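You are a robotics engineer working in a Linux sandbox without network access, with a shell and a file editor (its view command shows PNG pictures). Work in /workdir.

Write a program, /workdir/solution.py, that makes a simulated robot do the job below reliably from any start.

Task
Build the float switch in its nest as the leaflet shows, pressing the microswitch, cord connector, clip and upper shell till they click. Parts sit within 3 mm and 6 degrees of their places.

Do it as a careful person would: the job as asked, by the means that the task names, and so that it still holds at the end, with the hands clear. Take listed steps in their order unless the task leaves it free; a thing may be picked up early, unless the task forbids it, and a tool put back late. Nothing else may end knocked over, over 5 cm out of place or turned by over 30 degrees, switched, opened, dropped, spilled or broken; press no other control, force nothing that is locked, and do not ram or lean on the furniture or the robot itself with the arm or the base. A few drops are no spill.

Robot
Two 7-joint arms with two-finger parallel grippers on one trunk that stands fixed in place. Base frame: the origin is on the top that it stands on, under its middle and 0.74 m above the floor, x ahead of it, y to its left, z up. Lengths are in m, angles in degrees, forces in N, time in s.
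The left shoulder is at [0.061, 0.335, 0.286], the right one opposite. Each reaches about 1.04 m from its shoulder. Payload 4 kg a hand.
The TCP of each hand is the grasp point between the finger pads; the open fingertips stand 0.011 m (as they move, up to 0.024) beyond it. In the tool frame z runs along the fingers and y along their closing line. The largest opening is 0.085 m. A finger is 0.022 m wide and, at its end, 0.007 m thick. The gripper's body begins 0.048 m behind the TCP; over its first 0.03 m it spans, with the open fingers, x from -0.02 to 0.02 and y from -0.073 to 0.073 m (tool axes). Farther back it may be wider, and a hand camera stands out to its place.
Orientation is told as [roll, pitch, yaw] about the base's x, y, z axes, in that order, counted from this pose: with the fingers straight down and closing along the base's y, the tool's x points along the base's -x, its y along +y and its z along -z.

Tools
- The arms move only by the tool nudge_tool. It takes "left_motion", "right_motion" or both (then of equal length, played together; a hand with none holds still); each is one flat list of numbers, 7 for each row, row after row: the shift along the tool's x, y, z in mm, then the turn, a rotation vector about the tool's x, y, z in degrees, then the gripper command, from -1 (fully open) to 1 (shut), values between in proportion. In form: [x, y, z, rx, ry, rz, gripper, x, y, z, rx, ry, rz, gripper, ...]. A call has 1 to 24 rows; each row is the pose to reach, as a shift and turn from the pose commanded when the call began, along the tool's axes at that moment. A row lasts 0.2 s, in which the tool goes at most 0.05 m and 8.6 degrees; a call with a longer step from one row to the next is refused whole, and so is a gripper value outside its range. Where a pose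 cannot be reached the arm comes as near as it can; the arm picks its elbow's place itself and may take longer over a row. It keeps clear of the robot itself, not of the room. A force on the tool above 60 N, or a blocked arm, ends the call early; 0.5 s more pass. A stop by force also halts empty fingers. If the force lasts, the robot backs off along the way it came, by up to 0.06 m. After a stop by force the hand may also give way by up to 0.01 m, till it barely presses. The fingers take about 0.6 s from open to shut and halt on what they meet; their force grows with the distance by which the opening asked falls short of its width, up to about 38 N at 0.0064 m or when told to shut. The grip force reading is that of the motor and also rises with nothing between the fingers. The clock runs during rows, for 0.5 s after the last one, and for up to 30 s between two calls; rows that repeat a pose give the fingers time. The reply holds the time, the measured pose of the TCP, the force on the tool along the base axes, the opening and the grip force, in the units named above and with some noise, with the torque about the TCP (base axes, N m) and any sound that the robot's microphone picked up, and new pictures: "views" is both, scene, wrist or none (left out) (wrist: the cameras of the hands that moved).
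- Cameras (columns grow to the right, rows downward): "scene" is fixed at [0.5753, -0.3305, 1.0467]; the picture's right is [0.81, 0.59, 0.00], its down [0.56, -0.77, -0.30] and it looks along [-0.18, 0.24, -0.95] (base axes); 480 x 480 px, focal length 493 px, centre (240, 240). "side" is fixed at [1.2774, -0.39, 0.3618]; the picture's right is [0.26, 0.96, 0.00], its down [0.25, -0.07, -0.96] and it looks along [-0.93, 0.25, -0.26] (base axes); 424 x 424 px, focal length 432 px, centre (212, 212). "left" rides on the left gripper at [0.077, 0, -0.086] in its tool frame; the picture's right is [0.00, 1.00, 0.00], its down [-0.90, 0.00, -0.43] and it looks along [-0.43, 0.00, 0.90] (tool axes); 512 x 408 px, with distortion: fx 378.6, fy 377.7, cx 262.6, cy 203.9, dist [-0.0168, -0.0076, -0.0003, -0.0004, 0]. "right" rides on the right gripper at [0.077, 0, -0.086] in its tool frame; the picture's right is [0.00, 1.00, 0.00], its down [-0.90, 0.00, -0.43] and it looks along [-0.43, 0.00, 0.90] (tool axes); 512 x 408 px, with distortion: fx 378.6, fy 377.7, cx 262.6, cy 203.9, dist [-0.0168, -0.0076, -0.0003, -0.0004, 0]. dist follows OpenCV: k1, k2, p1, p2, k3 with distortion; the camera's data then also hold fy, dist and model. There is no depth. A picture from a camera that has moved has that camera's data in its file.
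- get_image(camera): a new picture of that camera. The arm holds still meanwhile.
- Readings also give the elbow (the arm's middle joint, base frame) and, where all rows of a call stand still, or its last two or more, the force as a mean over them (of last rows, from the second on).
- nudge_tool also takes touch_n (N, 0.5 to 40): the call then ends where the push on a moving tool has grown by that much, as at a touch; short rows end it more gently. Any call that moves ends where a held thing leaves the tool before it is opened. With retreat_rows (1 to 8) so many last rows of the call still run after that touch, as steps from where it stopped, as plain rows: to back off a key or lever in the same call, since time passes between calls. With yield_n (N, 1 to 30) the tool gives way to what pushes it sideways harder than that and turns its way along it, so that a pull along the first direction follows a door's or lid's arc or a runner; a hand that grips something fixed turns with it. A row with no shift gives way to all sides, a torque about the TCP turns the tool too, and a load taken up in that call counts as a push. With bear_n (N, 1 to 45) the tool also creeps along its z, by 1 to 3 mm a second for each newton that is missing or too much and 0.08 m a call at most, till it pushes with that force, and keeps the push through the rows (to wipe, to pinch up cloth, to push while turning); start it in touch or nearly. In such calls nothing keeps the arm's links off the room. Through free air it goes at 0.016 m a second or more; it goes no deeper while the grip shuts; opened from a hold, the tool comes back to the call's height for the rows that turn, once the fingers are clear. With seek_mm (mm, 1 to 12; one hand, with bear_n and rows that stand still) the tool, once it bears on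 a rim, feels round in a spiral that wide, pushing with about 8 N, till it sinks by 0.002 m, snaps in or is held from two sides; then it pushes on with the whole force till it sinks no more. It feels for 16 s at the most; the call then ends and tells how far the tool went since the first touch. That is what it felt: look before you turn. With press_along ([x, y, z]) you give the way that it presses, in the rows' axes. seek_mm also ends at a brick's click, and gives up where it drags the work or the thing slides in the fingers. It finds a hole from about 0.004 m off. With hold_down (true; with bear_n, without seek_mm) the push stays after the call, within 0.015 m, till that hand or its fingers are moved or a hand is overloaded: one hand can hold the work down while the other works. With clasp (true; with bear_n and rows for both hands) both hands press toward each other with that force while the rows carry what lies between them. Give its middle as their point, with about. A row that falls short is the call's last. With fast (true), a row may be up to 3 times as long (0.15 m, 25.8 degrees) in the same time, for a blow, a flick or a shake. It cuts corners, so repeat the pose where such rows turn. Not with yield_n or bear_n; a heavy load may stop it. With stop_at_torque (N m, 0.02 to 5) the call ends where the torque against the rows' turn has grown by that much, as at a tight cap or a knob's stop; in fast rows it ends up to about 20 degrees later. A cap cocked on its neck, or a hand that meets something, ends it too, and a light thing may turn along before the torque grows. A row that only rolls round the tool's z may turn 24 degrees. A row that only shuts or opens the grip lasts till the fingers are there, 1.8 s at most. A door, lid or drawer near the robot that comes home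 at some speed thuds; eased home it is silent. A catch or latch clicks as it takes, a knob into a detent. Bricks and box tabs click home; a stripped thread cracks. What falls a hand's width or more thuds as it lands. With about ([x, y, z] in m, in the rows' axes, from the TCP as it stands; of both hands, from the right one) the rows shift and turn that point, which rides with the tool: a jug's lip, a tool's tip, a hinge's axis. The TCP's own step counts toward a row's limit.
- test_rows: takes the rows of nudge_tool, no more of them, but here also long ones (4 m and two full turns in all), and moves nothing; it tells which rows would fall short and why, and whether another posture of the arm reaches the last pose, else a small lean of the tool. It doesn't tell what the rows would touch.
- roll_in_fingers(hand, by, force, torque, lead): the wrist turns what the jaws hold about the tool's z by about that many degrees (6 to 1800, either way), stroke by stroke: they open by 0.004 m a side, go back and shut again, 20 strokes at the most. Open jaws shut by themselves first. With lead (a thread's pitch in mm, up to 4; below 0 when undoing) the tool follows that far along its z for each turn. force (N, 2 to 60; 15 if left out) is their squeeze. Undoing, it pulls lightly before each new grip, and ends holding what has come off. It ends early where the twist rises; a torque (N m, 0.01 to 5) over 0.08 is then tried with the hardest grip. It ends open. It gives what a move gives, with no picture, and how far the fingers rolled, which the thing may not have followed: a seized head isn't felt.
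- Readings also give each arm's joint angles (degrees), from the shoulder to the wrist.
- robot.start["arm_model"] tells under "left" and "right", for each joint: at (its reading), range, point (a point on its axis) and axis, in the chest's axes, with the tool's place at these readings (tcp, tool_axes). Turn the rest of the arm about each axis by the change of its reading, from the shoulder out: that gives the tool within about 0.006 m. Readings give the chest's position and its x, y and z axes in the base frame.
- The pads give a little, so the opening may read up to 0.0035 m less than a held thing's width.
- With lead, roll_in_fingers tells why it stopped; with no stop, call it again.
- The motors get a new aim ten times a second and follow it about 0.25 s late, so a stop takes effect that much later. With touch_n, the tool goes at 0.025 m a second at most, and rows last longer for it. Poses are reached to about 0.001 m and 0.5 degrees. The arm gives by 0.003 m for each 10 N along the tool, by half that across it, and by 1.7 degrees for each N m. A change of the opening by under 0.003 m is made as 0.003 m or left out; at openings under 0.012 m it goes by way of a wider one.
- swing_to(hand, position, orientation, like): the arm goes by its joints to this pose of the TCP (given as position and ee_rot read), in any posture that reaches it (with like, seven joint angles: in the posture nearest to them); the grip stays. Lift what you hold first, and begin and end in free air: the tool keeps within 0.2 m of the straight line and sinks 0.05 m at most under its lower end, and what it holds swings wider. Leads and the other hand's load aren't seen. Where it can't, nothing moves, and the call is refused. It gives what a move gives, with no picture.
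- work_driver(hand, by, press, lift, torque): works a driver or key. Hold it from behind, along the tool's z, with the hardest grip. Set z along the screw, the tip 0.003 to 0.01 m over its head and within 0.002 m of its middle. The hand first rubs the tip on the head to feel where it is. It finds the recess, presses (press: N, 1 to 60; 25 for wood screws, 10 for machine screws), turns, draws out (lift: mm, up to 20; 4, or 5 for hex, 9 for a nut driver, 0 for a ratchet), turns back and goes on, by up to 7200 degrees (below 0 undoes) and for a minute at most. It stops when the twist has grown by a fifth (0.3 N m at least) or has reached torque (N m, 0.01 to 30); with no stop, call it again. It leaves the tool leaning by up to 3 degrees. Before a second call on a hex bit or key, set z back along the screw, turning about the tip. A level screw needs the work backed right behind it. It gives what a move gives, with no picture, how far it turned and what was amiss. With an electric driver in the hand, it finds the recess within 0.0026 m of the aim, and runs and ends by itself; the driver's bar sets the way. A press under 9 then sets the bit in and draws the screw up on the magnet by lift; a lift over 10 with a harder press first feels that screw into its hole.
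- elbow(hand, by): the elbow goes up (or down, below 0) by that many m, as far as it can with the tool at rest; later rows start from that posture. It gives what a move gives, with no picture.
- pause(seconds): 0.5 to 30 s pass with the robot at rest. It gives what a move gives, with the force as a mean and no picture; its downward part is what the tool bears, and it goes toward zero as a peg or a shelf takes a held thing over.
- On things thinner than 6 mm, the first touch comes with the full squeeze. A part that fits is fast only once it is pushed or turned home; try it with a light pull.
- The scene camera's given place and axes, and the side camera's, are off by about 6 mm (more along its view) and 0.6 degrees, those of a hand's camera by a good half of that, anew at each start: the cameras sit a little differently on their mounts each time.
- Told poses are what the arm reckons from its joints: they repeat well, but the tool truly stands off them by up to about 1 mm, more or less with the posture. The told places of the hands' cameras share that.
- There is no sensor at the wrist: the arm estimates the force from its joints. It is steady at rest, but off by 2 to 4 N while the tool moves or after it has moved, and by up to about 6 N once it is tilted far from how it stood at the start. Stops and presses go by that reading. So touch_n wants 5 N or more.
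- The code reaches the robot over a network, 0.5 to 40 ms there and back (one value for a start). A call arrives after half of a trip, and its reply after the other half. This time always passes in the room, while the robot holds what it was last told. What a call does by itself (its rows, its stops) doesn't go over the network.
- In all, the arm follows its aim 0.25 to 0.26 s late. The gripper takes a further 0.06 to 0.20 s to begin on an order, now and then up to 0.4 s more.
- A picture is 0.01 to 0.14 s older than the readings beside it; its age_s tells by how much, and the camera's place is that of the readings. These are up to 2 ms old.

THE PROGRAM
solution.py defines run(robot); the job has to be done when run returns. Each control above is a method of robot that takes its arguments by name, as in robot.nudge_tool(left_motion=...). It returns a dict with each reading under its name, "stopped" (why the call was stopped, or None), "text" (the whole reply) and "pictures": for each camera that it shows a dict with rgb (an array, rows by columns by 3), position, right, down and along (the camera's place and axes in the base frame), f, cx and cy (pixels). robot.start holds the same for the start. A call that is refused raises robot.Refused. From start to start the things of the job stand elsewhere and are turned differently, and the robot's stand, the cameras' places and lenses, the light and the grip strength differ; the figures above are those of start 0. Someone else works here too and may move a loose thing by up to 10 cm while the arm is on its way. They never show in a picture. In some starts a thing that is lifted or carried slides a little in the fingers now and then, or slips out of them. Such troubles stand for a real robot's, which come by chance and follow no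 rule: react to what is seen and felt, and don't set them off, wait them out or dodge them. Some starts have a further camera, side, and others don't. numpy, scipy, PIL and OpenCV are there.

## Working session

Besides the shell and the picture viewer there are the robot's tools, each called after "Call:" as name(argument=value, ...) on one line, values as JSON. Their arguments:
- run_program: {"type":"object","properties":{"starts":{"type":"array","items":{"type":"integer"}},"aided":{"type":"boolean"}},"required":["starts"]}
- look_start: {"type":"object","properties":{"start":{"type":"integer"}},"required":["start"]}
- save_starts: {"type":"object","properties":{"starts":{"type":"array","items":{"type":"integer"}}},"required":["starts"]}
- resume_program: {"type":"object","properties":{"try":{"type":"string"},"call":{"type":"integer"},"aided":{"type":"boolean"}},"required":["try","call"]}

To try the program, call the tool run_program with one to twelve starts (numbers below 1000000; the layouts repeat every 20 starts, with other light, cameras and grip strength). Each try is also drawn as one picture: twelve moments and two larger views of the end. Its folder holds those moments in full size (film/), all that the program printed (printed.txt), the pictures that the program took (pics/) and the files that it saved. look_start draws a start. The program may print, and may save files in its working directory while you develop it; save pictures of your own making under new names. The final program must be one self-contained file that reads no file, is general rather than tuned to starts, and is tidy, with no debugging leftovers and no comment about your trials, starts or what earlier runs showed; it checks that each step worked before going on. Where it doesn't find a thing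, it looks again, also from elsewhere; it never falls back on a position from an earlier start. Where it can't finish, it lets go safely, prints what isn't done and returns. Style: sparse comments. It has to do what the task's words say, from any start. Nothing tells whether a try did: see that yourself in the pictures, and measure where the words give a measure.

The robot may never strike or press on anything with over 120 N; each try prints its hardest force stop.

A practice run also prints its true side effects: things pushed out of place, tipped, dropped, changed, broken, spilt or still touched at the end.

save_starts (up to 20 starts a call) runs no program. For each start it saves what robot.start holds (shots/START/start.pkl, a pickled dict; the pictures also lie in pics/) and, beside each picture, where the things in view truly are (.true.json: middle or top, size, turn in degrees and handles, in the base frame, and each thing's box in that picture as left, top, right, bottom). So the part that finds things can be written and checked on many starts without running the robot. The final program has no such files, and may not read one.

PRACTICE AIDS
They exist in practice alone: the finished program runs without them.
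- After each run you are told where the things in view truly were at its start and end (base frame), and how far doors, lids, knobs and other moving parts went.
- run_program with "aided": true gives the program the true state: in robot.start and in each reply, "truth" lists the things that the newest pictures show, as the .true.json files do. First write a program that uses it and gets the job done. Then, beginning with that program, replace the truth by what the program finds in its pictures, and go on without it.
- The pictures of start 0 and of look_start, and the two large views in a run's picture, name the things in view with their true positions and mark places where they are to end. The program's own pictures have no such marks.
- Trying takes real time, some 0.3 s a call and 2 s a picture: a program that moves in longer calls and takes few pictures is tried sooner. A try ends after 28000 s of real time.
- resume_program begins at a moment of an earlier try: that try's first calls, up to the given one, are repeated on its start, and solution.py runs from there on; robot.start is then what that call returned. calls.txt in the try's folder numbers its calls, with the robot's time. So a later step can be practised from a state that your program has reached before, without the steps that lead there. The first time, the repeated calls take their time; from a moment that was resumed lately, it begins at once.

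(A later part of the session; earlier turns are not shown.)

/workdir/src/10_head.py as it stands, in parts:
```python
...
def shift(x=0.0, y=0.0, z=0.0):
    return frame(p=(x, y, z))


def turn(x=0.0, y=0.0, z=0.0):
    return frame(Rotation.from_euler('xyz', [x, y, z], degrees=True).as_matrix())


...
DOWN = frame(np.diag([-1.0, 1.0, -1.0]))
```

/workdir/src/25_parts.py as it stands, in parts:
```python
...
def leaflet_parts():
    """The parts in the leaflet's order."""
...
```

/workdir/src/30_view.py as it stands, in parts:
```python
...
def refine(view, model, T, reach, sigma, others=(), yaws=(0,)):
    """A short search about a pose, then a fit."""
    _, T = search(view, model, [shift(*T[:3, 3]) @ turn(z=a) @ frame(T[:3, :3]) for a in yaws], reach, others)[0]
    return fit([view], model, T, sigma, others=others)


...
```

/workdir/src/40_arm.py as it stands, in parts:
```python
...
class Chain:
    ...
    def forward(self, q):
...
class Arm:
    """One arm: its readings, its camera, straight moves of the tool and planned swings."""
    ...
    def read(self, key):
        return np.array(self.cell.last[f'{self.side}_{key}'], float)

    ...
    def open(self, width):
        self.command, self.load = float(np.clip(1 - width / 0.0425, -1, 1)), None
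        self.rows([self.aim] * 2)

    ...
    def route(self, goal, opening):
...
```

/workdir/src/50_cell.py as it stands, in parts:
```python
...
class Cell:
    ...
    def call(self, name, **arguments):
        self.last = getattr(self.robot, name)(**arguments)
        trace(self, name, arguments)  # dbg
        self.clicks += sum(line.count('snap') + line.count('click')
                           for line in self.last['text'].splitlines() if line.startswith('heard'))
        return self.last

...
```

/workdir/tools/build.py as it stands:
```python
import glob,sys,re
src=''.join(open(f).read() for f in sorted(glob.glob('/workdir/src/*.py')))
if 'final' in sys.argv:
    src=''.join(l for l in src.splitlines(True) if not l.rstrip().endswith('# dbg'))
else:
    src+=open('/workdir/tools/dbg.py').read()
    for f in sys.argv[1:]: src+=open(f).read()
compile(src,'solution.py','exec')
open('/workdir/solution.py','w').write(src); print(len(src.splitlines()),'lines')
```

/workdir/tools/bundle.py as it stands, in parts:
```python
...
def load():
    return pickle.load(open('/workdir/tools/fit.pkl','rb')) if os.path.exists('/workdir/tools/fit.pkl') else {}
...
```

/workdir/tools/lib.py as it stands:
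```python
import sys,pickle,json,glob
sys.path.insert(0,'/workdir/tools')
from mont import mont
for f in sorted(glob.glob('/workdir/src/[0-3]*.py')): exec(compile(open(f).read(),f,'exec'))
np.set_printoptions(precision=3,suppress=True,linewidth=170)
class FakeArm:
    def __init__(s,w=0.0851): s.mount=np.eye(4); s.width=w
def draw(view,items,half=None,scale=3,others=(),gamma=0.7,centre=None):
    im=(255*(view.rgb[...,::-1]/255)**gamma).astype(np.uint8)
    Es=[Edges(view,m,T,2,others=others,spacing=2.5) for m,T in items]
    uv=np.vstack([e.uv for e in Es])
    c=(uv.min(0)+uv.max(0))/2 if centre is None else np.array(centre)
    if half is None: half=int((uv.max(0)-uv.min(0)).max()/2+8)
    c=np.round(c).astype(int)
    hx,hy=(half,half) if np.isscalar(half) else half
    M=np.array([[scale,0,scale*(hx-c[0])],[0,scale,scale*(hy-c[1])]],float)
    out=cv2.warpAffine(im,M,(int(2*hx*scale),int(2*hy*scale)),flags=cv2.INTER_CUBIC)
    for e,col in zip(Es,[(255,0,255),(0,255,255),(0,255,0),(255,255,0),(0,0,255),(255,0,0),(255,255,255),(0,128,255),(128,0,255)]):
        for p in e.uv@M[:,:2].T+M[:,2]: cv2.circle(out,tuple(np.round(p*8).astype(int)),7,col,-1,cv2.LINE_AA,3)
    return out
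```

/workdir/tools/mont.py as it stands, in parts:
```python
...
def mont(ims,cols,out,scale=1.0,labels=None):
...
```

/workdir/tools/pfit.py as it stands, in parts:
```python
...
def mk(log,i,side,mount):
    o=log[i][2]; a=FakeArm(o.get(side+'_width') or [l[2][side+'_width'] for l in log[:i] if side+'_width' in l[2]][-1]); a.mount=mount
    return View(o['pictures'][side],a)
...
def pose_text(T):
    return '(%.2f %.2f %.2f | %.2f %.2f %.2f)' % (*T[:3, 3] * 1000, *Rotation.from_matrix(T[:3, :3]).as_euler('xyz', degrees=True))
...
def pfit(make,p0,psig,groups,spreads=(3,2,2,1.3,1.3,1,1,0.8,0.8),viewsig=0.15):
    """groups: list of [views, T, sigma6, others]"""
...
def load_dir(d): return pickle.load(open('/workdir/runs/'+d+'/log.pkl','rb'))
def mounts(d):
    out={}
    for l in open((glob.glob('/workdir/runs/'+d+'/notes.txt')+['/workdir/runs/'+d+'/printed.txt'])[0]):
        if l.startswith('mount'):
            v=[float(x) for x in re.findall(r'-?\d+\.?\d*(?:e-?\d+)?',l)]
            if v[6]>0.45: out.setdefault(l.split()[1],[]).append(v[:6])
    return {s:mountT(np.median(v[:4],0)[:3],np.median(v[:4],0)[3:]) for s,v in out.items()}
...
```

Call:
run_program(starts=[11,17,14,18,19,20], aided=true)

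```text
start 11: the program ran to its end; ended at 386 s after 268 calls; force stops 0; side effects: none; picture: runs/022_start11/film.png
truly, at the start (base frame, m): lower shell middle [0.148, -0.037, 0.009], turned 17.0 degrees; ball cage middle [0.41, -0.188, 0.008], turned -98.0 degrees; striker middle [0.365, 0.165, 0.01], turned -84.0 degrees; steel ball middle [0.426, 0.037, 0.01], turned -87.0 degrees; microswitch middle [0.488, 0.064, 0.005], turned -58.0 degrees; cord connector middle [0.64, -0.213, 0.008], turned 23.0 degrees; cage clip middle [0.298, -0.176, 0.008], turned 52.0 degrees; upper shell middle [0.638, -0.002, 0.014], turned 47.0 degrees; leaflet middle [0.393, 0.312, 0.133], turned -6.0 degrees
truly, at the end (base frame, m): lower shell middle [0.402, -0.05, 0.017], turned 0.0 degrees; ball cage middle [0.384, -0.05, 0.02], turned 0.0 degrees; striker middle [0.406, -0.051, 0.025], turned 0.0 degrees; steel ball middle [0.382, -0.051, 0.024], turned -87.0 degrees; microswitch middle [0.424, -0.05, 0.023], turned 0.0 degrees; cord connector middle [0.46, -0.05, 0.022], turned 0.0 degrees; cage clip middle [0.384, -0.05, 0.032], turned 0.0 degrees; upper shell middle [0.402, -0.05, 0.032], turned 0.0 degrees
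The float switch is built.
END sim time 386.2 calls 268 real 304

start 17: the program ran to its end; ended at 411 s after 295 calls; force stops 0; side effects: none; picture: runs/022_start17/film.png
truly, at the start (base frame, m): lower shell middle [0.237, -0.215, 0.009], turned -153.0 degrees; ball cage middle [0.228, -0.037, 0.008], turned 174.0 degrees; striker middle [0.246, 0.037, 0.01], turned 39.0 degrees; steel ball middle [0.603, -0.134, 0.01], turned -58.0 degrees; microswitch middle [0.188, 0.02, 0.005], turned 32.0 degrees; cord connector middle [0.335, -0.267, 0.008], turned -166.0 degrees; cage clip middle [0.464, -0.175, 0.008], turned -143.0 degrees; upper shell middle [0.488, 0.031, 0.014], turned -61.0 degrees; leaflet middle [0.425, 0.257, 0.133], turned -8.0 degrees
truly, at the end (base frame, m): lower shell middle [0.402, -0.1, 0.017], turned 0.0 degrees; ball cage middle [0.385, -0.099, 0.02], turned 0.0 degrees; striker middle [0.407, -0.099, 0.025], turned 0.0 degrees; steel ball middle [0.382, -0.1, 0.024], turned 2.0 degrees; microswitch middle [0.425, -0.1, 0.023], turned 0.0 degrees; cord connector middle [0.46, -0.1, 0.022], turned 0.0 degrees; cage clip middle [0.385, -0.099, 0.032], turned 180.0 degrees; upper shell middle [0.402, -0.1, 0.032], turned 0.0 degrees
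Trouble: the striker is no longer there
Trouble: the steel ball is no longer there
The float switch is built.
END sim time 411.2 calls 295 real 346

start 14: the program ran to its end; ended at 406 s after 282 calls; force stops 0; side effects: none; picture: runs/022_start14/film.png
truly, at the start (base frame, m): lower shell middle [0.333, -0.12, 0.009], turned 136.0 degrees; ball cage middle [0.175, -0.073, 0.008], turned -61.0 degrees; striker middle [0.651, 0.001, 0.01], turned 92.0 degrees; steel ball middle [0.726, -0.235, 0.01], turned -139.0 degrees; microswitch middle [0.539, -0.152, 0.005], turned -144.0 degrees; cord connector middle [0.526, -0.218, 0.008], turned 38.0 degrees; cage clip middle [0.375, 0.062, 0.008], turned 57.0 degrees; upper shell middle [0.754, -0.021, 0.014], turned 97.0 degrees; leaflet middle [0.472, 0.294, 0.133], turned -6.0 degrees
truly, at the end (base frame, m): lower shell middle [0.502, -0.05, 0.017], turned 0.0 degrees; ball cage middle [0.485, -0.051, 0.02], turned 0.0 degrees; striker middle [0.507, -0.05, 0.025], turned 0.0 degrees; steel ball middle [0.481, -0.051, 0.024], turned -179.0 degrees; microswitch middle [0.524, -0.05, 0.023], turned 0.0 degrees; cord connector middle [0.56, -0.05, 0.022], turned 0.0 degrees; cage clip middle [0.485, -0.051, 0.032], turned 0.0 degrees; upper shell middle [0.502, -0.05, 0.032], turned 0.0 degrees
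Trouble: the lower shell is no longer there
Trouble: it found no way there; nothing moved
Trouble: it found no way there; nothing moved
Trouble: it found no way there; nothing moved
Trouble: it found no way there; nothing moved
Trouble: it found no way there; nothing moved
Trouble: it found no way there; nothing moved
Trouble: it found no way there; nothing moved
The float switch is built.
END sim time 405.8 calls 275 real 323

start 18: the program ran to its end; ended at 357 s after 258 calls; force stops 0; side effects: none; picture: runs/022_start18/film.png
truly, at the start (base frame, m): lower shell middle [0.419, 0.093, 0.009], turned -31.0 degrees; ball cage middle [0.41, -0.292, 0.008], turned 68.0 degrees; striker middle [0.361, 0.008, 0.01], turned -75.0 degrees; steel ball middle [0.172, -0.244, 0.01], turned 32.0 degrees; microswitch middle [0.243, 0.118, 0.005], turned -42.0 degrees; cord connector middle [0.301, 0.018, 0.008], turned 66.0 degrees; cage clip middle [0.201, 0.056, 0.008], turned 124.0 degrees; upper shell middle [0.314, -0.427, 0.014], turned 11.0 degrees; leaflet middle [0.652, -0.093, 0.133], turned -84.0 degrees
truly, at the end (base frame, m): lower shell middle [0.3, -0.152, 0.017], turned -90.0 degrees; ball cage middle [0.3, -0.135, 0.02], turned -90.0 degrees; striker middle [0.3, -0.157, 0.025], turned -89.0 degrees; microswitch middle [0.3, -0.175, 0.023], turned -90.0 degrees; cord connector middle [0.3, -0.21, 0.022], turned -89.0 degrees; cage clip middle [0.3, -0.135, 0.032], turned 90.0 degrees; upper shell middle [0.3, -0.152, 0.032], turned -90.0 degrees
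Trouble: the lower shell is no longer there
The float switch is built.
END sim time 356.7 calls 258 real 290

start 19: the program ran to its end; ended at 344 s after 244 calls; force stops 0; side effects: none; picture: runs/022_start19/film.png
truly, at the start (base frame, m): lower shell middle [0.384, -0.19, 0.009], turned -65.0 degrees; ball cage middle [0.294, -0.211, 0.008], turned -40.0 degrees; striker middle [0.474, -0.254, 0.01], turned -18.0 degrees; steel ball middle [0.57, 0.015, 0.01], turned -27.0 degrees; microswitch middle [0.554, 0.079, 0.005], turned -58.0 degrees; cord connector middle [0.608, -0.203, 0.008], turned 94.0 degrees; cage clip middle [0.23, -0.009, 0.008], turned 26.0 degrees; upper shell middle [0.662, -0.059, 0.014], turned 115.0 degrees; leaflet middle [0.558, 0.25, 0.133], turned 11.0 degrees
truly, at the end (base frame, m): lower shell middle [0.502, -0.1, 0.017], turned 0.0 degrees; ball cage middle [0.484, -0.1, 0.02], turned -1.0 degrees; striker middle [0.506, -0.1, 0.025], turned -1.0 degrees; steel ball middle [0.481, -0.1, 0.024], turned -27.0 degrees; microswitch middle [0.524, -0.1, 0.023], turned 0.0 degrees; cord connector middle [0.56, -0.1, 0.022], turned 0.0 degrees; cage clip middle [0.484, -0.1, 0.032], turned -1.0 degrees; upper shell middle [0.502, -0.1, 0.032], turned 0.0 degrees
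The float switch is built.
END sim time 343.7 calls 244 real 273

start 20: the program ran to its end; ended at 711 s after 461 calls; force stops 0; side effects: none; picture: runs/022_start20/film.png
truly, at the start (base frame, m): lower shell middle [0.15, 0.067, 0.009], turned -81.0 degrees; ball cage middle [0.26, -0.038, 0.008], turned 13.0 degrees; striker middle [0.405, -0.215, 0.01], turned -114.0 degrees; steel ball middle [0.501, -0.2, 0.01], turned -26.0 degrees; microswitch middle [0.28, -0.171, 0.005], turned 154.0 degrees; cord connector middle [0.424, 0.046, 0.008], turned -91.0 degrees; cage clip middle [0.721, -0.03, 0.008], turned 28.0 degrees; upper shell middle [0.514, -0.35, 0.014], turned -64.0 degrees; leaflet middle [0.433, 0.254, 0.133], turned -5.0 degrees
truly, at the end (base frame, m): lower shell middle [0.452, -0.1, 0.017], turned 0.0 degrees; ball cage middle [0.3, -0.044, 0.014], turned 23.0 degrees; striker middle [0.405, -0.215, 0.01], turned -114.0 degrees; steel ball middle [0.501, -0.2, 0.01], turned -26.0 degrees; microswitch middle [0.474, -0.1, 0.023], turned 0.0 degrees; cord connector middle [0.51, -0.1, 0.022], turned 0.0 degrees; cage clip middle [0.721, -0.03, 0.008], turned 28.0 degrees; upper shell middle [0.514, -0.35, 0.014], turned -64.0 degrees
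Trouble: the ball cage slipped out of the fingers
Trouble: the ball cage is no longer there
Trouble: the ball cage is no longer there
Trouble: the ball cage is no longer there
Trouble: the ball cage is no longer there
Trouble: the ball cage is no longer there
Trouble: the ball cage is no longer there
Trouble: the ball cage is no longer there
Trouble: the ball cage is no longer there
Trouble: the ball cage is no longer there
Trouble: the ball cage is no longer there
Trouble: the ball cage is no longer there
Trouble: the ball cage is no longer there
Trouble: the ball cage is no longer there
Not done: ball cage, striker, steel ball, clip, upper shell
END sim time 711.1 calls 461 real 475
```

```bash
cd /workdir && python3 tools/rep.py 22 | cut -c1-200 | head -70; grep -h "^recognise" runs/022*/notes.txt | awk '{n=""; for(i=2;$i !~ /^[0-9]/;i++) n=n" "$i; print n, $i, $NF}' | sort | awk '{k=$1$2; if($2 ~ /^[0-9]/) k=$1; a[k]=a[k]" "$(NF-1)"/"$NF} END{for(k in a) print k, a[k]}' | cut -c1-600
```

```text
## 022_start11 DONE snaps 4 ['END sim time 386.2 calls 268 real 304']
    lower shell : grasp (16, 0) False right width 0.052 lie 0.0
    lower shell : set down at (186.5 -129.4 0.0 | 0.0 0.0 -0.0)
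    microswitch : SLID (0.3 -0.1 0.1 | -0.0 -3.8 -0.0) kept 0.522 free 0.721 px 1.803 TRUE c(22.9 -0.6 18.1) yaw -1 tilt 0 z [0.019, 0.03]
    microswitch : down (-0.3 -0.3 2.5 | 0.1 -3.8 -0.2) [2.1 0.2 2. ] proud 3.213
    microswitch : down (-0.3 0.4 2.8 | -0.2 0.0 -0.3) [-0.6  1.4  4.8] proud 2.869
## 022_start14 DONE snaps 4 ['END sim time 405.8 calls 275 real 323']
    lower shell : TROUBLE the lower shell is no longer there 38.9 31
    striker : SLID (-0.4 -0.1 -0.7 | 0.0 2.2 0.1) kept 0.534 free 0.738 px 2.115 TRUE c(3.3 -0.2 35.2) yaw 0 tilt 0 z [0.033, 0.053]
    upper shell : grasp (-8, -6) False right width 0.057 lie 0.0
    upper shell : set down at (710.2 -150.0 0.0 | 0.0 0.0 0.1)
    upper shell : TROUBLE it found no way there; nothing moved 326.1 235
    upper shell : set down at (638.2 -174.0 0.0 | 0.0 0.0 0.1)
    upper shell : TROUBLE it found no way there; nothing moved 326.1 235
    upper shell : set down at (686.2 90.0 0.0 | 0.0 0.0 0.1)
    upper shell : TROUBLE it found no way there; nothing moved 326.1 235
    upper shell : set down at (614.2 90.0 0.0 | 0.0 0.0 0.1)
    upper shell : TROUBLE it found no way there; nothing moved 326.1 235
    upper shell : set down at (542.2 90.0 0.0 | 0.0 0.0 0.1)
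    upper shell : TROUBLE it found no way there; nothing moved 326.1 235
    upper shell : set down at (638.2 -246.0 0.0 | 0.0 0.0 0.1)
    upper shell : TROUBLE it found no way there; nothing moved 326.1 235
    upper shell : set down at (470.2 90.0 0.0 | 0.0 0.0 0.1)
    upper shell : TROUBLE it found no way there; nothing moved 326.1 235
    upper shell : set down at (590.2 -294.0 0.0 | 0.0 0.0 0.1)
## 022_start17 DONE snaps 4 ['END sim time 411.2 calls 295 real 346']
    cord connector : SLID (0.5 0.0 -1.7 | 0.0 -1.9 -0.2) kept 0.352 free 0.71 px 3.489 TRUE c(58.9 0.1 59.0) yaw 0 tilt 1 z [0.059, 0.075]
    striker : TROUBLE the striker is no longer there 189.9 135
    steel ball : TROUBLE the steel ball is no longer there 234.8 173
    upper shell : SLID (0.5 -0.1 0.7 | -0.0 -2.4 0.2) kept 0.452 free 0.765 px 1.984 TRUE c(-2.4 -0.6 28.9) yaw 1 tilt 4 z [0.02, 0.055]
    upper shell : down (0.4 0.2 5.2 | -0.1 -2.7 0.2) [-2.5 -1.7 -0.9] proud 7.585
    upper shell : SLID (0.6 0.0 1.3 | 0.0 -3.4 0.0) kept 0.369 free 0.75 px 2.268 TRUE c(-2.4 -0.4 28.9) yaw -0 tilt 4 z [0.018, 0.055]
    upper shell : down (0.8 0.6 4.6 | -0.1 -3.6 0.2) [-2.9 -1.9  7.7] proud 7.693
    upper shell : SLID (0.6 0.0 1.1 | 0.0 -2.9 0.1) kept 0.396 free 0.663 px 2.478 TRUE c(-3.6 -0.5 28.9) yaw -0 tilt 4 z [0.018, 0.055]
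    upper shell : down (1.2 0.5 4.4 | 0.1 -3.2 0.2) [-3.9 -2.8  7.9] proud 7.156
## 022_start18 DONE snaps 4 ['END sim time 356.7 calls 258 real 290']
    lower shell : TROUBLE the lower shell is no longer there 30.2 22
    upper shell : down (-0.2 0.0 2.6 | -0.0 -0.1 0.1) [ 0.5 -0.6  1.7] proud 2.677
## 022_start19 DONE snaps 4 ['END sim time 343.7 calls 244 real 273']
    clip : down (0.7 -0.9 6.7 | -0.2 -0.4 0.2) [-0.1 -1.5  2.8] proud 6.871
## 022_start20 NOT DONE snaps 2 ['END sim time 711.1 calls 461 real 475']
    lower shell : SLID (0.5 -0.2 -1.4 | -0.1 3.1 -0.3) kept 0.453 free 0.722 px 5.193 TRUE c(0.8 -0.2 59.6) yaw 0 tilt 3 z [0.057, 0.079]
    ball cage : [nudge_tool t=173.1] stopped in row 4 (right hand): the held thing left the tool; the commanded pose is now the measured one
    ball cage : TROUBLE the ball cage slipped out of the fingers 173.1 121
    ball cage : TROUBLE the ball cage is no longer there 190.1 132
    ball cage : TROUBLE the ball cage is no longer there 241.7 165
    ball cage : TROUBLE the ball cage is no longer there 244.7 170
    ball cage : TROUBLE the ball cage is no longer there 260.7 179
    ball cage : TROUBLE the ball cage is no longer there 329.8 222
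    ball cage : TROUBLE the ball cage is no longer there 398.6 265
    ball cage : TROUBLE the ball cage is no longer there 467.6 308
    ball cage : TROUBLE the ball cage is no longer there 536.3 351
    ball cage : TROUBLE the ball cage is no longer there 605.1 394
    ball cage : TROUBLE the ball cage is no longer there 624.7 407
    ball cage : TROUBLE the ball cage is no longer there 636.9 415
    ball cage : TROUBLE the ball cage is no longer there 692.6 451
    ball cage : TROUBLE the ball cage is no longer there 707.2 460
cordconnector  0.544/0.779 0.571/0.444 0.6/1.16 0.605/0.027 0.645/2.186 0.686/0.984 0.746/1.128
clip  0.556/1.968 0.704/1.818 0.715/0.079 0.781/0.026 0.795/0.089 0.795/0.097
uppershell  0.274/0.381 0.391/3.665 0.442/0.138 0.488/0.214 0.511/0.538 0.571/0.41 0.686/0.734 0.707/1.696
microswitch  0.666/1.569 0.677/0.798 0.688/0.044 0.754/3.521 0.761/7.269 0.804/4.192
lowershell  0.715/0.035 0.726/0.079 0.734/0.404 0.74/0.223 0.745/0.05 0.763/0.163 0.772/0.396 0.782/2.431 0.788/1.37
striker  0.679/0.54 0.683/1.686 0.691/1.494 0.691/1.666 0.737/2.787 0.773/1.331 0.797/0.936 0.801/0.999
steelball  0.393/0.131 0.432/2.5 0.524/0.297 0.544/2.237 0.559/3.487 0.662/1.16
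ballcage  0.007/8.996 0.011/8.461 0.011/9.544 0.011/9.598 0.012/9.357 0.012/9.387 0.012/9.689 0.012/9.697 0.012/9.94 0.013/10.357 0.013/8.532 0.013/9.311 0.015/9.597 0.015/9.919 0.016/8.9 0.02/9.02 0.022/8.565 0.041/11.581 0.045/11.643 0.045/12.472 0.045/8.932 0.047/11.58 0.048/10.357 0.051/12.054 0.052/10.347 0.053/9.079 0.054/10.117 0.056/10.264 0.059/10.445 0.059/10.624 0.061/10.581 0.064/21.853 0.068/10.548 0.069/17.572 0.073/10.429 0.081/9.185 0.1/10.147 0.114/8.333 0.119/9.786 0.124/12.638 0.129/12.89 0.133/8.391 0.135/8.408 0.135/8.534 0.135/9.003 0.139/8.71 0.145/8.672 0.149/13.271 0.1
```

```bash
cd /workdir && grep -n -B12 -A6 "no way there" runs/022_start14/notes.txt | cut -c1-180 | head -60; grep -n -i "refus\|no way" runs/022_start14/calls.txt | head -3; grep -n -B6 -A8 "no longer there" runs/022_start17/notes.txt | cut -c1-180
```

```text
174-   [nudge_tool t=304.8] heard: snap
175-push 0.016 [ 2.5 -0.2 22.6] (-1.1 0.4 1.5 | 0.8 0.8 -0.0)
176-nest moved (0.0 -0.0 -0.2 | -0.0 -0.0 0.0) 0.94 / lower shell (-0.0 -0.1 0.0 | 0.0 0.0 0.4) 0.76 / ball cage (0.6 -0.5 -0.0 | -0.0 0.0 -0.1) 0.33
177-built clip (-0.1 -0.0 0.4 | 0.1 -0.5 -0.0) 0.833 TRUE c(-19.3 0.4 24.3) yaw -0 tilt 0 z [0.024, 0.04]
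178-===== upper shell 309.2 223
179-recognise upper shell 0.686 (755.2 -21.5 0.9 | -0.0 -0.0 97.5) colour 0.734
180-grasp (-8, -6) False right width 0.057 lie 0.0
181-track (755.2 -22.0 0.5 | -0.0 0.0 97.5) 0.69
182-track (755.0 -21.9 0.2 | -0.0 0.0 97.5) 0.618
183-gripped (755.3 -21.5 0.6 | -5.8 -0.3 97.0) 0.386 width 0.058 in hand (0.5 -0.6 0.7 | -5.8 -0.5 -0.3)
184-in hand (0.7 0.4 13.5 | -0.3 -30.6 0.3) kept 0.342 free 0.447 px 23.185 0.058
185-set down at (710.2 -150.0 0.0 | 0.0 0.0 0.1)
186:TROUBLE it found no way there; nothing moved 326.1 235
187-===== upper shell 326.1 235
188-set down at (638.2 -174.0 0.0 | 0.0 0.0 0.1)
189:TROUBLE it found no way there; nothing moved 326.1 235
190-===== upper shell 326.1 235
191-set down at (686.2 90.0 0.0 | 0.0 0.0 0.1)
192:TROUBLE it found no way there; nothing moved 326.1 235
193-===== upper shell 326.1 235
194-set down at (614.2 90.0 0.0 | 0.0 0.0 0.1)
195:TROUBLE it found no way there; nothing moved 326.1 235
196-===== upper shell 326.1 235
197-set down at (542.2 90.0 0.0 | 0.0 0.0 0.1)
198:TROUBLE it found no way there; nothing moved 326.1 235
199-===== upper shell 326.1 235
200-set down at (638.2 -246.0 0.0 | 0.0 0.0 0.1)
201:TROUBLE it found no way there; nothing moved 326.1 235
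202-===== upper shell 326.1 235
203-set down at (470.2 90.0 0.0 | 0.0 0.0 0.1)
204:TROUBLE it found no way there; nothing moved 326.1 235
205-===== upper shell 326.1 235
206-set down at (590.2 -294.0 0.0 | 0.0 0.0 0.1)
207-in hand (-0.0 -0.1 -0.3 | 0.1 0.4 -0.2) kept 0.386 free 0.401 px 0.263 0.058
208-in hand (1.2 0.7 12.4 | -0.3 -30.0 0.2) kept 0.363 free 0.44 px 22.642 0.058
209-   [nudge_tool t=348.2] stopped in row 15 (right hand): the force on the tool changed by as much as was asked; the commanded pose now lies on the row's line, as far along as th
210-===== upper shell 349.5 241
105-built ball cage (0.2 -0.1 0.4 | 0.4 0.4 0.1) 0.702 TRUE c(-17.0 0.0 12.0) yaw 0 tilt 0 z [0.012, 0.028]
106-===== striker 181.0 128
107-recognise striker 0.683 (245.5 37.4 -0.1 | 0.0 0.0 39.2) colour 1.686
108-grasp (0, 0) True left width 0.018 lie None
109-track (245.2 37.4 -0.2 | 0.0 0.0 39.3) 0.787
110-track (245.2 37.4 -0.2 | 0.0 0.0 39.6) 0.018
111:TROUBLE the striker is no longer there 189.9 135
112-===== striker 189.9 135
113-recognise striker 0.679 (251.3 90.5 -0.0 | 0.0 0.0 37.6) colour 0.54
114-grasp (0, 0) True left width 0.018 lie None
115-track (251.3 90.4 -0.1 | 0.0 0.0 37.2) 0.728
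116-track (251.2 90.1 -0.1 | 0.0 0.0 36.7) 0.644
117-gripped (251.2 90.6 -0.1 | 0.1 -0.0 36.6) 0.557 width 0.018 in hand (-0.2 0.1 -0.2 | 0.0 -0.1 -0.2)
118-in hand (-0.8 -0.0 -1.0 | 0.0 0.1 0.1) kept 0.618 free 0.638 px 0.385 0.018
119-in hand (-0.1 -0.0 0.1 | 0.0 0.6 0.2) kept 0.627 free 0.645 px 0.313 0.018
--
131-grasp (0, 0) True right width 0.019 lie None
132-mount right [-0.4909 -0.8358 -3.9113] [-0.0129  0.2231 -0.2508] 0.685
133-mount right [-0.552  -0.9372 -4.348 ] [-0.0107  0.2497 -0.2634] 0.713
134-mount right [-0.4622 -0.7079 -3.581 ] [ 0.0185  0.2288 -0.1835] 0.729
135-mount right [-0.5504 -0.836  -4.2509] [ 0.0395  0.2634 -0.2141] 0.765
136-track (604.8 -133.5 -0.1 | 0.0 0.0 120.3) 0.219
137:TROUBLE the steel ball is no longer there 234.8 173
138-===== steel ball 234.8 173
139-recognise steel ball 0.393 (604.6 -132.4 -0.0 | -0.0 0.0 -2.9) colour 0.131
140-grasp (0, 0) True right width 0.019 lie None
141-track (604.6 -132.5 -0.1 | 0.0 0.0 120.9) 0.315
142-track (604.5 -132.4 -0.0 | 0.0 0.0 121.2) 0.427
143-gripped (604.5 -132.4 -0.0 | 0.1 0.0 120.0) 0.406 width 0.019 in hand (-0.5 -0.1 0.3 | 0.0 -0.1 -0.1)
144-in hand (0.9 -0.0 -0.7 | 0.0 0.0 0.0) kept 0.399 free 0.483 px 1.001 0.019
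145-in hand (-0.7 0.0 -0.9 | -0.0 0.0 0.0) kept 0.356 free 0.375 px 0.397 0.019
```

```bash
cd /workdir && sed -n '232,246p' runs/022_start14/calls.txt | cut -c1-330; python3 - <<'E'
import pickle
start,log=pickle.load(open('/workdir/runs/022_start14/log.pkl','rb'))
for i in range(226,238):
    k,a,o=log[i]; print(i,k,o.get('right_joint angles'),o.get('right_position'),o.get('right_ee_rot'),o.get('left_joint angles'), [round(x) for x in a.get('like',[])])
E
sed -n '/===== upper shell/,$p' runs/022_start17/notes.txt | cut -c1-200 | head -60
```

```text
232 324.5 s nudge_tool
233 324.5 s get_image
234 326.1 s nudge_tool
235 326.1 s get_image
236 340.8 s swing_to
237 340.8 s get_image
238 344.4 s nudge_tool
239 344.4 s get_image
240 348.2 s nudge_tool
241 349.5 s nudge_tool
242 350.9 s nudge_tool
243 352.8 s swing_to
244 352.8 s get_image
245 360.5 s swing_to
246 361.4 s nudge_tool
226 nudge_tool [19.4, 70.2, 0.3, 23.9, -6.9, 78.3, -101.5] [0.7559, -0.0476, 0.1003] [-6.0, -8.0, 97.3] [33.2, -5.9, 2.5, 65.9, 0.4, 108.2, -42.0] []
227 get_image None None None None []
228 nudge_tool [19.4, 71.9, 0.2, 28.0, -7.0, 72.6, -100.7] [0.7559, -0.0474, 0.0576] [-6.0, -7.9, 97.3] [33.2, -5.9, 2.5, 65.9, 0.4, 108.2, -42.0] []
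229 get_image None None None None []
230 nudge_tool [19.4, 73.7, 0.2, 29.9, -7.2, 69.0, -100.3] [0.7556, -0.0476, 0.0257] [-6.0, -7.9, 97.3] [33.2, -5.9, 2.5, 65.9, 0.4, 108.2, -42.0] []
231 nudge_tool [19.4, 73.6, 0.3, 30.0, -7.2, 69.0, -100.3] [0.7557, -0.0475, 0.0259] [-6.0, -7.9, 97.3] [33.2, -5.9, 2.5, 65.9, 0.4, 108.2, -42.0] []
232 get_image None None None None []
233 nudge_tool [19.4, 70.3, 0.6, 25.1, -7.2, 77.1, -101.2] [0.7555, -0.0479, 0.0927] [-6.0, -7.9, 97.3] [33.2, -5.9, 2.5, 65.9, 0.4, 108.2, -42.0] []
234 get_image None None None None []
235 swing_to [-9.9, 37.5, -22.4, 99.2, 23.0, 40.3, 155.5] [0.5623, -0.2923, 0.1011] [-0.3, -7.4, -0.2] [33.1, -5.9, 2.5, 65.9, 0.4, 108.2, -42.0] [-9, 37, -20, 99, 21, 39, 157]
236 get_image None None None None []
237 nudge_tool [-7.5, 43.8, -18.6, 101.8, 27.2, 31.4, 151.6] [0.5626, -0.2927, 0.037] [-0.3, -7.3, -0.2] [33.1, -5.9, 2.5, 65.9, 0.4, 108.2, -42.0] []
===== upper shell 322.3 238
recognise upper shell 0.571 (487.9 29.8 0.5 | 0.0 -0.0 -61.4) colour 0.41
grasp (0, 0) True right width 0.057 lie None
track (490.1 31.3 0.4 | 0.0 -0.0 -61.3) 0.938
track (489.9 31.3 0.4 | 0.0 -0.0 -61.3) 0.906
gripped (490.4 31.7 0.6 | 0.2 0.3 -61.6) 0.875 width 0.057 in hand (-0.1 -0.0 0.0 | 0.1 0.2 -0.3)
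in hand (-0.1 -0.0 -0.4 | 0.0 0.3 0.1) kept 0.849 free 0.889 px 0.458 0.057
in hand (-0.1 -0.1 -0.4 | -0.0 0.7 0.2) kept 0.801 free 0.871 px 0.565 0.057
nest moved (2.1 1.4 0.6 | 0.0 -0.0 0.1) 0.95 / lower shell (0.1 0.2 0.0 | 0.0 0.0 0.3) 0.00 / ball cage (0.5 -0.2 -0.0 | 0.0 0.0 0.1) 0.00
hover error (-1.9 -1.6 56.3 | -0.1 0.0 -0.4)
in hand (-0.1 -0.1 -0.5 | -0.0 0.8 0.2) kept 0.795 free 0.896 px 0.59 0.057
nest moved (0.1 0.2 -0.2 | 0.0 -0.0 -0.0) 0.95 / lower shell (0.1 0.2 0.0 | 0.0 0.0 0.3) 0.00 / ball cage (0.5 -0.2 -0.0 | 0.0 0.0 0.1) 0.00
hover error (-0.5 -0.0 25.8 | -0.1 -0.0 0.1)
   [nudge_tool t=357.9] stopped in row 24 (right hand): the force on the tool changed by as much as was asked; the commanded pose now lies on the row's line, as far along as the tool got
in hand (0.5 -0.1 0.7 | -0.0 -2.4 0.2) kept 0.452 free 0.765 px 1.984 0.057
SLID (0.5 -0.1 0.7 | -0.0 -2.4 0.2) kept 0.452 free 0.765 px 1.984 TRUE c(-2.4 -0.6 28.9) yaw 1 tilt 4 z [0.02, 0.055]
down (0.4 0.2 5.2 | -0.1 -2.7 0.2) [-2.5 -1.7 -0.9] proud 7.585
in hand (-0.0 -0.0 0.1 | -0.0 -0.3 0.0) kept 0.772 free 0.789 px 0.402 0.057
nest moved (0.1 -0.0 0.2 | 0.0 -0.0 -0.0) 0.95 / lower shell (0.1 0.2 0.0 | 0.0 0.0 0.3) 0.00 / ball cage (0.5 -0.2 -0.0 | 0.0 0.0 0.1) 0.00
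hover error (0.7 -0.0 28.0 | 0.1 -2.3 0.2)
in hand (-0.0 -0.0 0.1 | -0.0 -0.2 0.0) kept 0.788 free 0.793 px 0.314 0.057
nest moved (-0.1 -0.2 -0.2 | 0.0 -0.0 -0.0) 0.95 / lower shell (0.1 0.2 0.0 | 0.0 0.0 0.3) 0.00 / ball cage (0.5 -0.2 -0.0 | 0.0 0.0 0.1) 0.00
hover error (0.4 0.9 25.6 | 0.2 -0.2 0.3)
in hand (0.6 0.0 1.3 | 0.0 -3.4 0.0) kept 0.369 free 0.75 px 2.268 0.057
SLID (0.6 0.0 1.3 | 0.0 -3.4 0.0) kept 0.369 free 0.75 px 2.268 TRUE c(-2.4 -0.4 28.9) yaw -0 tilt 4 z [0.018, 0.055]
down (0.8 0.6 4.6 | -0.1 -3.6 0.2) [-2.9 -1.9  7.7] proud 7.693
in hand (-0.0 -0.0 0.1 | -0.0 -0.4 0.0) kept 0.74 free 0.751 px 0.637 0.057
nest moved (0.2 -0.2 0.0 | 0.0 -0.0 -0.0) 0.94 / lower shell (0.1 0.2 0.0 | 0.0 0.0 0.3) 0.00 / ball cage (0.5 -0.2 -0.0 | 0.0 0.0 0.1) 0.00
hover error (1.1 0.2 24.0 | -0.1 -3.3 0.2)
in hand (-0.1 -0.0 0.1 | -0.0 -0.3 0.0) kept 0.734 free 0.74 px 0.702 0.057
nest moved (0.0 0.2 -0.1 | 0.0 -0.0 0.0) 0.93 / lower shell (0.1 0.2 0.0 | 0.0 0.0 0.3) 0.00 / ball cage (0.5 -0.2 -0.0 | 0.0 0.0 0.1) 0.00
hover error (0.2 0.4 25.1 | 0.1 -0.0 0.2)
in hand (0.6 0.0 1.1 | 0.0 -2.9 0.1) kept 0.396 free 0.663 px 2.478 0.057
SLID (0.6 0.0 1.1 | 0.0 -2.9 0.1) kept 0.396 free 0.663 px 2.478 TRUE c(-3.6 -0.5 28.9) yaw -0 tilt 4 z [0.018, 0.055]
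down (1.2 0.5 4.4 | 0.1 -3.2 0.2) [-3.9 -2.8  7.9] proud 7.156
in hand (-0.1 -0.0 0.3 | -0.0 -0.8 -0.0) kept 0.666 free 0.724 px 1.772 0.057
nest moved (0.1 -0.4 -0.2 | 0.0 -0.0 -0.0) 0.92 / lower shell (0.1 0.2 0.0 | 0.0 0.0 0.3) 0.00 / ball cage (0.5 -0.2 -0.0 | 0.0 0.0 0.1) 0.00
hover error (-0.6 0.5 23.5 | 0.1 -3.0 0.3)
in hand (-0.1 -0.0 0.3 | -0.0 -0.9 -0.0) kept 0.652 free 0.718 px 1.796 0.057
nest moved (-0.1 0.2 0.1 | 0.0 -0.0 -0.0) 0.91 / lower shell (0.1 0.2 0.0 | 0.0 0.0 0.3) 0.00 / ball cage (0.5 -0.2 -0.0 | 0.0 0.0 0.1) 0.00
hover error (-0.0 -0.3 24.9 | -0.0 -0.3 -0.2)
in hand (-0.1 -0.0 -0.2 | -0.0 0.6 -0.0) kept 0.715 free 0.737 px 0.581 0.057
down (0.5 0.1 1.6 | 0.0 -0.0 -0.2) [-1.4 -3.   5.6] proud 1.609
nest moved (-0.0 -0.3 -0.0 | -0.0 -0.0 0.0) 0.87 / lower shell (0.1 0.2 0.0 | 0.0 0.0 0.3) 0.00 / ball cage (0.5 -0.2 -0.0 | 0.0 0.0 0.1) 0.00
built upper shell (0.5 -0.0 1.8 | -0.8 -0.2 -0.7) 0.713 TRUE c(-1.5 0.0 26.0) yaw -0 tilt 0 z [0.019, 0.048]
   [nudge_tool t=399.7] stopped in row 12 (right hand): the force on the tool changed by as much as was asked; the commanded pose now lies on the row's line, as far along as the tool got
press touch (0.1 0.1 -1.1 | 0.2 0.2 -0.0) [-1.9 -2.3 -1.4]
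push 0.01 [-1.2 -2.7 19.2] (0.1 -0.1 -0.4 | 0.5 0.6 0.1)
   [nudge_tool t=402.3] heard: snap
push 0.013 [-0.4 -3.  22.7] (-0.1 0.2 0.6 | 0.6 0.7 0.1)
nest moved (0.3 0.3 -0.1 | 0.0 -0.0 0.0) 0.90 / lower shell (0.1 0.2 0.0 | 0.0 0.0 0.3) 0.00 / ball cage (0.5 -0.2 -0.0 | 0.0 0.0 0.1) 0.00
built upper shell (0.6 0.1 1.6 | 0.2 -0.7 -0.2) 0.76 TRUE c(-2.8 -1.2 24.2) yaw -0 tilt 0 z [0.018, 0.047]
ALL DONE
END sim time 411.2 calls 295 real 346
```

```bash
cd /workdir && cat > /tmp/x1.py <<'E'
REPLAY=('022_start14',235)
_swing=Arm.swing
def swing(self,goal):
    if len(self.cell.robot.log)>=235:
        path=self.route(goal,max(self.width,0.03))
        print('from',self.joints); 
        for q in path: print('  via',np.round(q,1),np.round(self.chain.forward(q)[0][:3,3],3))
        for k in (1,2,4):
            try:
                q0=self.joints
                for i in range(1,k+1):
                    q=q0+(path[0]-q0)*i/k
                    T=self.chain.forward(q)[0]
                    rpy = Rotation.from_matrix((T @ DOWN)[:3, :3]).as_euler('xyz', degrees=True)
                    r=self.cell.call('swing_to', hand=self.side, position=(T[:3, 3] + self.offset).tolist(), orientation=rpy.tolist(), like=q.tolist())
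                    print('   ok',k,i,r['time'],self.joints)
                break
            except self.cell.robot.Refused as e: print('   refused',k,i,np.round(q,1),e)
        raise SystemExit
    _swing(self,goal)
Arm.swing=swing
E
python3 tools/build.py /tmp/x1.py
```

```text
1710 lines
```

Call:
resume_program(try="022_start14", call=235, aided=true)

```text
start 14: the program ran to its end; ended at 354 s after 3 calls; force stops 0; side effects: fs upper is still touched; picture: runs/023_start14/film.png
truly, at the start (base frame, m): lower shell middle [0.333, -0.12, 0.009], turned 136.0 degrees; ball cage middle [0.175, -0.073, 0.008], turned -61.0 degrees; striker middle [0.651, 0.001, 0.01], turned 92.0 degrees; steel ball middle [0.726, -0.235, 0.01], turned -139.0 degrees; microswitch middle [0.539, -0.152, 0.005], turned -144.0 degrees; cord connector middle [0.526, -0.218, 0.008], turned 38.0 degrees; cage clip middle [0.375, 0.062, 0.008], turned 57.0 degrees; upper shell middle [0.754, -0.021, 0.014], turned 97.0 degrees; leaflet middle [0.472, 0.294, 0.133], turned -6.0 degrees
truly, at the end (base frame, m): lower shell middle [0.502, -0.05, 0.017], turned 0.0 degrees; ball cage middle [0.485, -0.051, 0.02], turned 0.0 degrees; striker middle [0.507, -0.051, 0.025], turned 0.0 degrees; steel ball middle [0.482, -0.05, 0.025], turned -178.0 degrees; microswitch middle [0.525, -0.05, 0.023], turned 0.0 degrees; cord connector middle [0.56, -0.05, 0.022], turned 0.0 degrees; cage clip middle [0.484, -0.051, 0.033], turned 0.0 degrees; upper shell middle [0.708, -0.148, 0.089], turned 0.0 degrees
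Trouble: the lower shell is no longer there
from [  19.4   70.3    0.6   25.1   -7.2   77.1 -101.2]
  via [ 17.2  51.5   0.   65.2   2.9  56.2 161.1] [ 0.683 -0.15   0.1  ]
   refused 1 1 [ 17.2  51.5   0.   65.2   2.9  56.2 161.1] it found no way there; nothing moved
   ok 2 1 346.5 [17.6 61.1 -1.9 44.5  0.  67.3 28.6]
   ok 2 2 353.7 [ 16.3  51.3  -2.4  65.4   5.6  56.1 159.1]
END sim time 353.7 calls 237 real 40
```

```bash
cd /workdir && grep -H "^recognise upper" runs/022*/notes.txt | cut -c1-150; cat > /tmp/t2.py <<'E'
exec(open('/workdir/tools/pfit.py').read())
P={p.name:p for p in leaflet_parts()}
d='022_start14'; start,log=load_dir(d); M=mounts(d)
ims=[]
for i in (227,229,232,234,236):
    v=mk(log,i,'right',M['right']); t=[t for t in log[i][2]['truth'] if t['name']=='upper shell'][0]; print(i,t)
    m=P['upper shell'].model
    T=shift(*t['centre'])@turn(z=t['yaw'])@shift(*-m.middle)
    T,s=refine(v,m,T,0.004,(2,2,2,3,3,2)); print(pose_text(T),s)
    ims.append(draw(v,[(m,T)],half=(200,200),scale=1.6,centre=(256,204)))
mont(ims,3,'/tmp/m.png')
E
python3 /tmp/t2.py
```

```text
runs/022_start11/notes.txt:recognise upper shell 0.488 (638.6 -0.8 -0.6 | 0.0 -0.0 47.1) colour 0.214
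runs/022_start14/notes.txt:recognise upper shell 0.274 (753.0 -18.0 -0.0 | 0.0 0.0 -96.1) colour 0.381
runs/022_start14/notes.txt:recognise upper shell 0.686 (755.2 -21.5 0.9 | -0.0 -0.0 97.5) colour 0.734
runs/022_start14/notes.txt:recognise upper shell 0.511 (591.0 -296.4 0.4 | -0.0 -0.0 1.1) colour 0.538
runs/022_start17/notes.txt:recognise upper shell 0.571 (487.9 29.8 0.5 | 0.0 -0.0 -61.4) colour 0.41
runs/022_start18/notes.txt:recognise upper shell 0.442 (316.1 -427.1 0.3 | -0.0 0.0 12.1) colour 0.138
runs/022_start19/notes.txt:recognise upper shell 0.391 (660.4 -52.2 -0.0 | 0.0 -0.0 -81.9) colour 3.665
runs/022_start19/notes.txt:recognise upper shell 0.707 (662.1 -58.3 0.6 | -0.0 -0.0 114.8) colour 1.696
227 {'name': 'upper shell', 'centre': [0.754, -0.021, 0.014], 'size': [0.106, 0.057, 0.028], 'yaw': 97.0, 'tilt': 0, 'foot_top_z': [0.0, 0.029]}
(755.14 -21.90 0.32 | 0.14 0.13 97.44) 0.7084295882106887
229 {'name': 'upper shell', 'centre': [0.754, -0.021, 0.014], 'size': [0.106, 0.057, 0.028], 'yaw': 97.0, 'tilt': 0, 'foot_top_z': [0.0, 0.029]}
(755.10 -22.03 0.33 | -0.27 0.41 97.45) 0.6347781549952172
232 {'name': 'upper shell', 'centre': [0.753, -0.021, 0.014], 'size': [0.106, 0.057, 0.028], 'yaw': 97.0, 'tilt': 0, 'foot_top_z': [0.0, 0.029]}
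(754.15 -21.45 0.61 | -0.36 -1.49 97.53) 0.44089285086276425
234 {'name': 'upper shell', 'centre': [0.753, -0.021, 0.081], 'size': [0.106, 0.057, 0.028], 'yaw': 97.0, 'tilt': 0, 'foot_top_z': [0.067, 0.096]}
(754.02 -21.66 67.22 | 0.08 -0.36 97.43) 0.5528112195849569
236 {'name': 'upper shell', 'centre': [0.588, -0.292, 0.09], 'size': [0.106, 0.057, 0.028], 'yaw': 0.0, 'tilt': 6, 'foot_top_z': [0.072, 0.107]}
(589.86 -292.34 75.47 | 4.32 0.17 0.18) 0.5141016283328662
```

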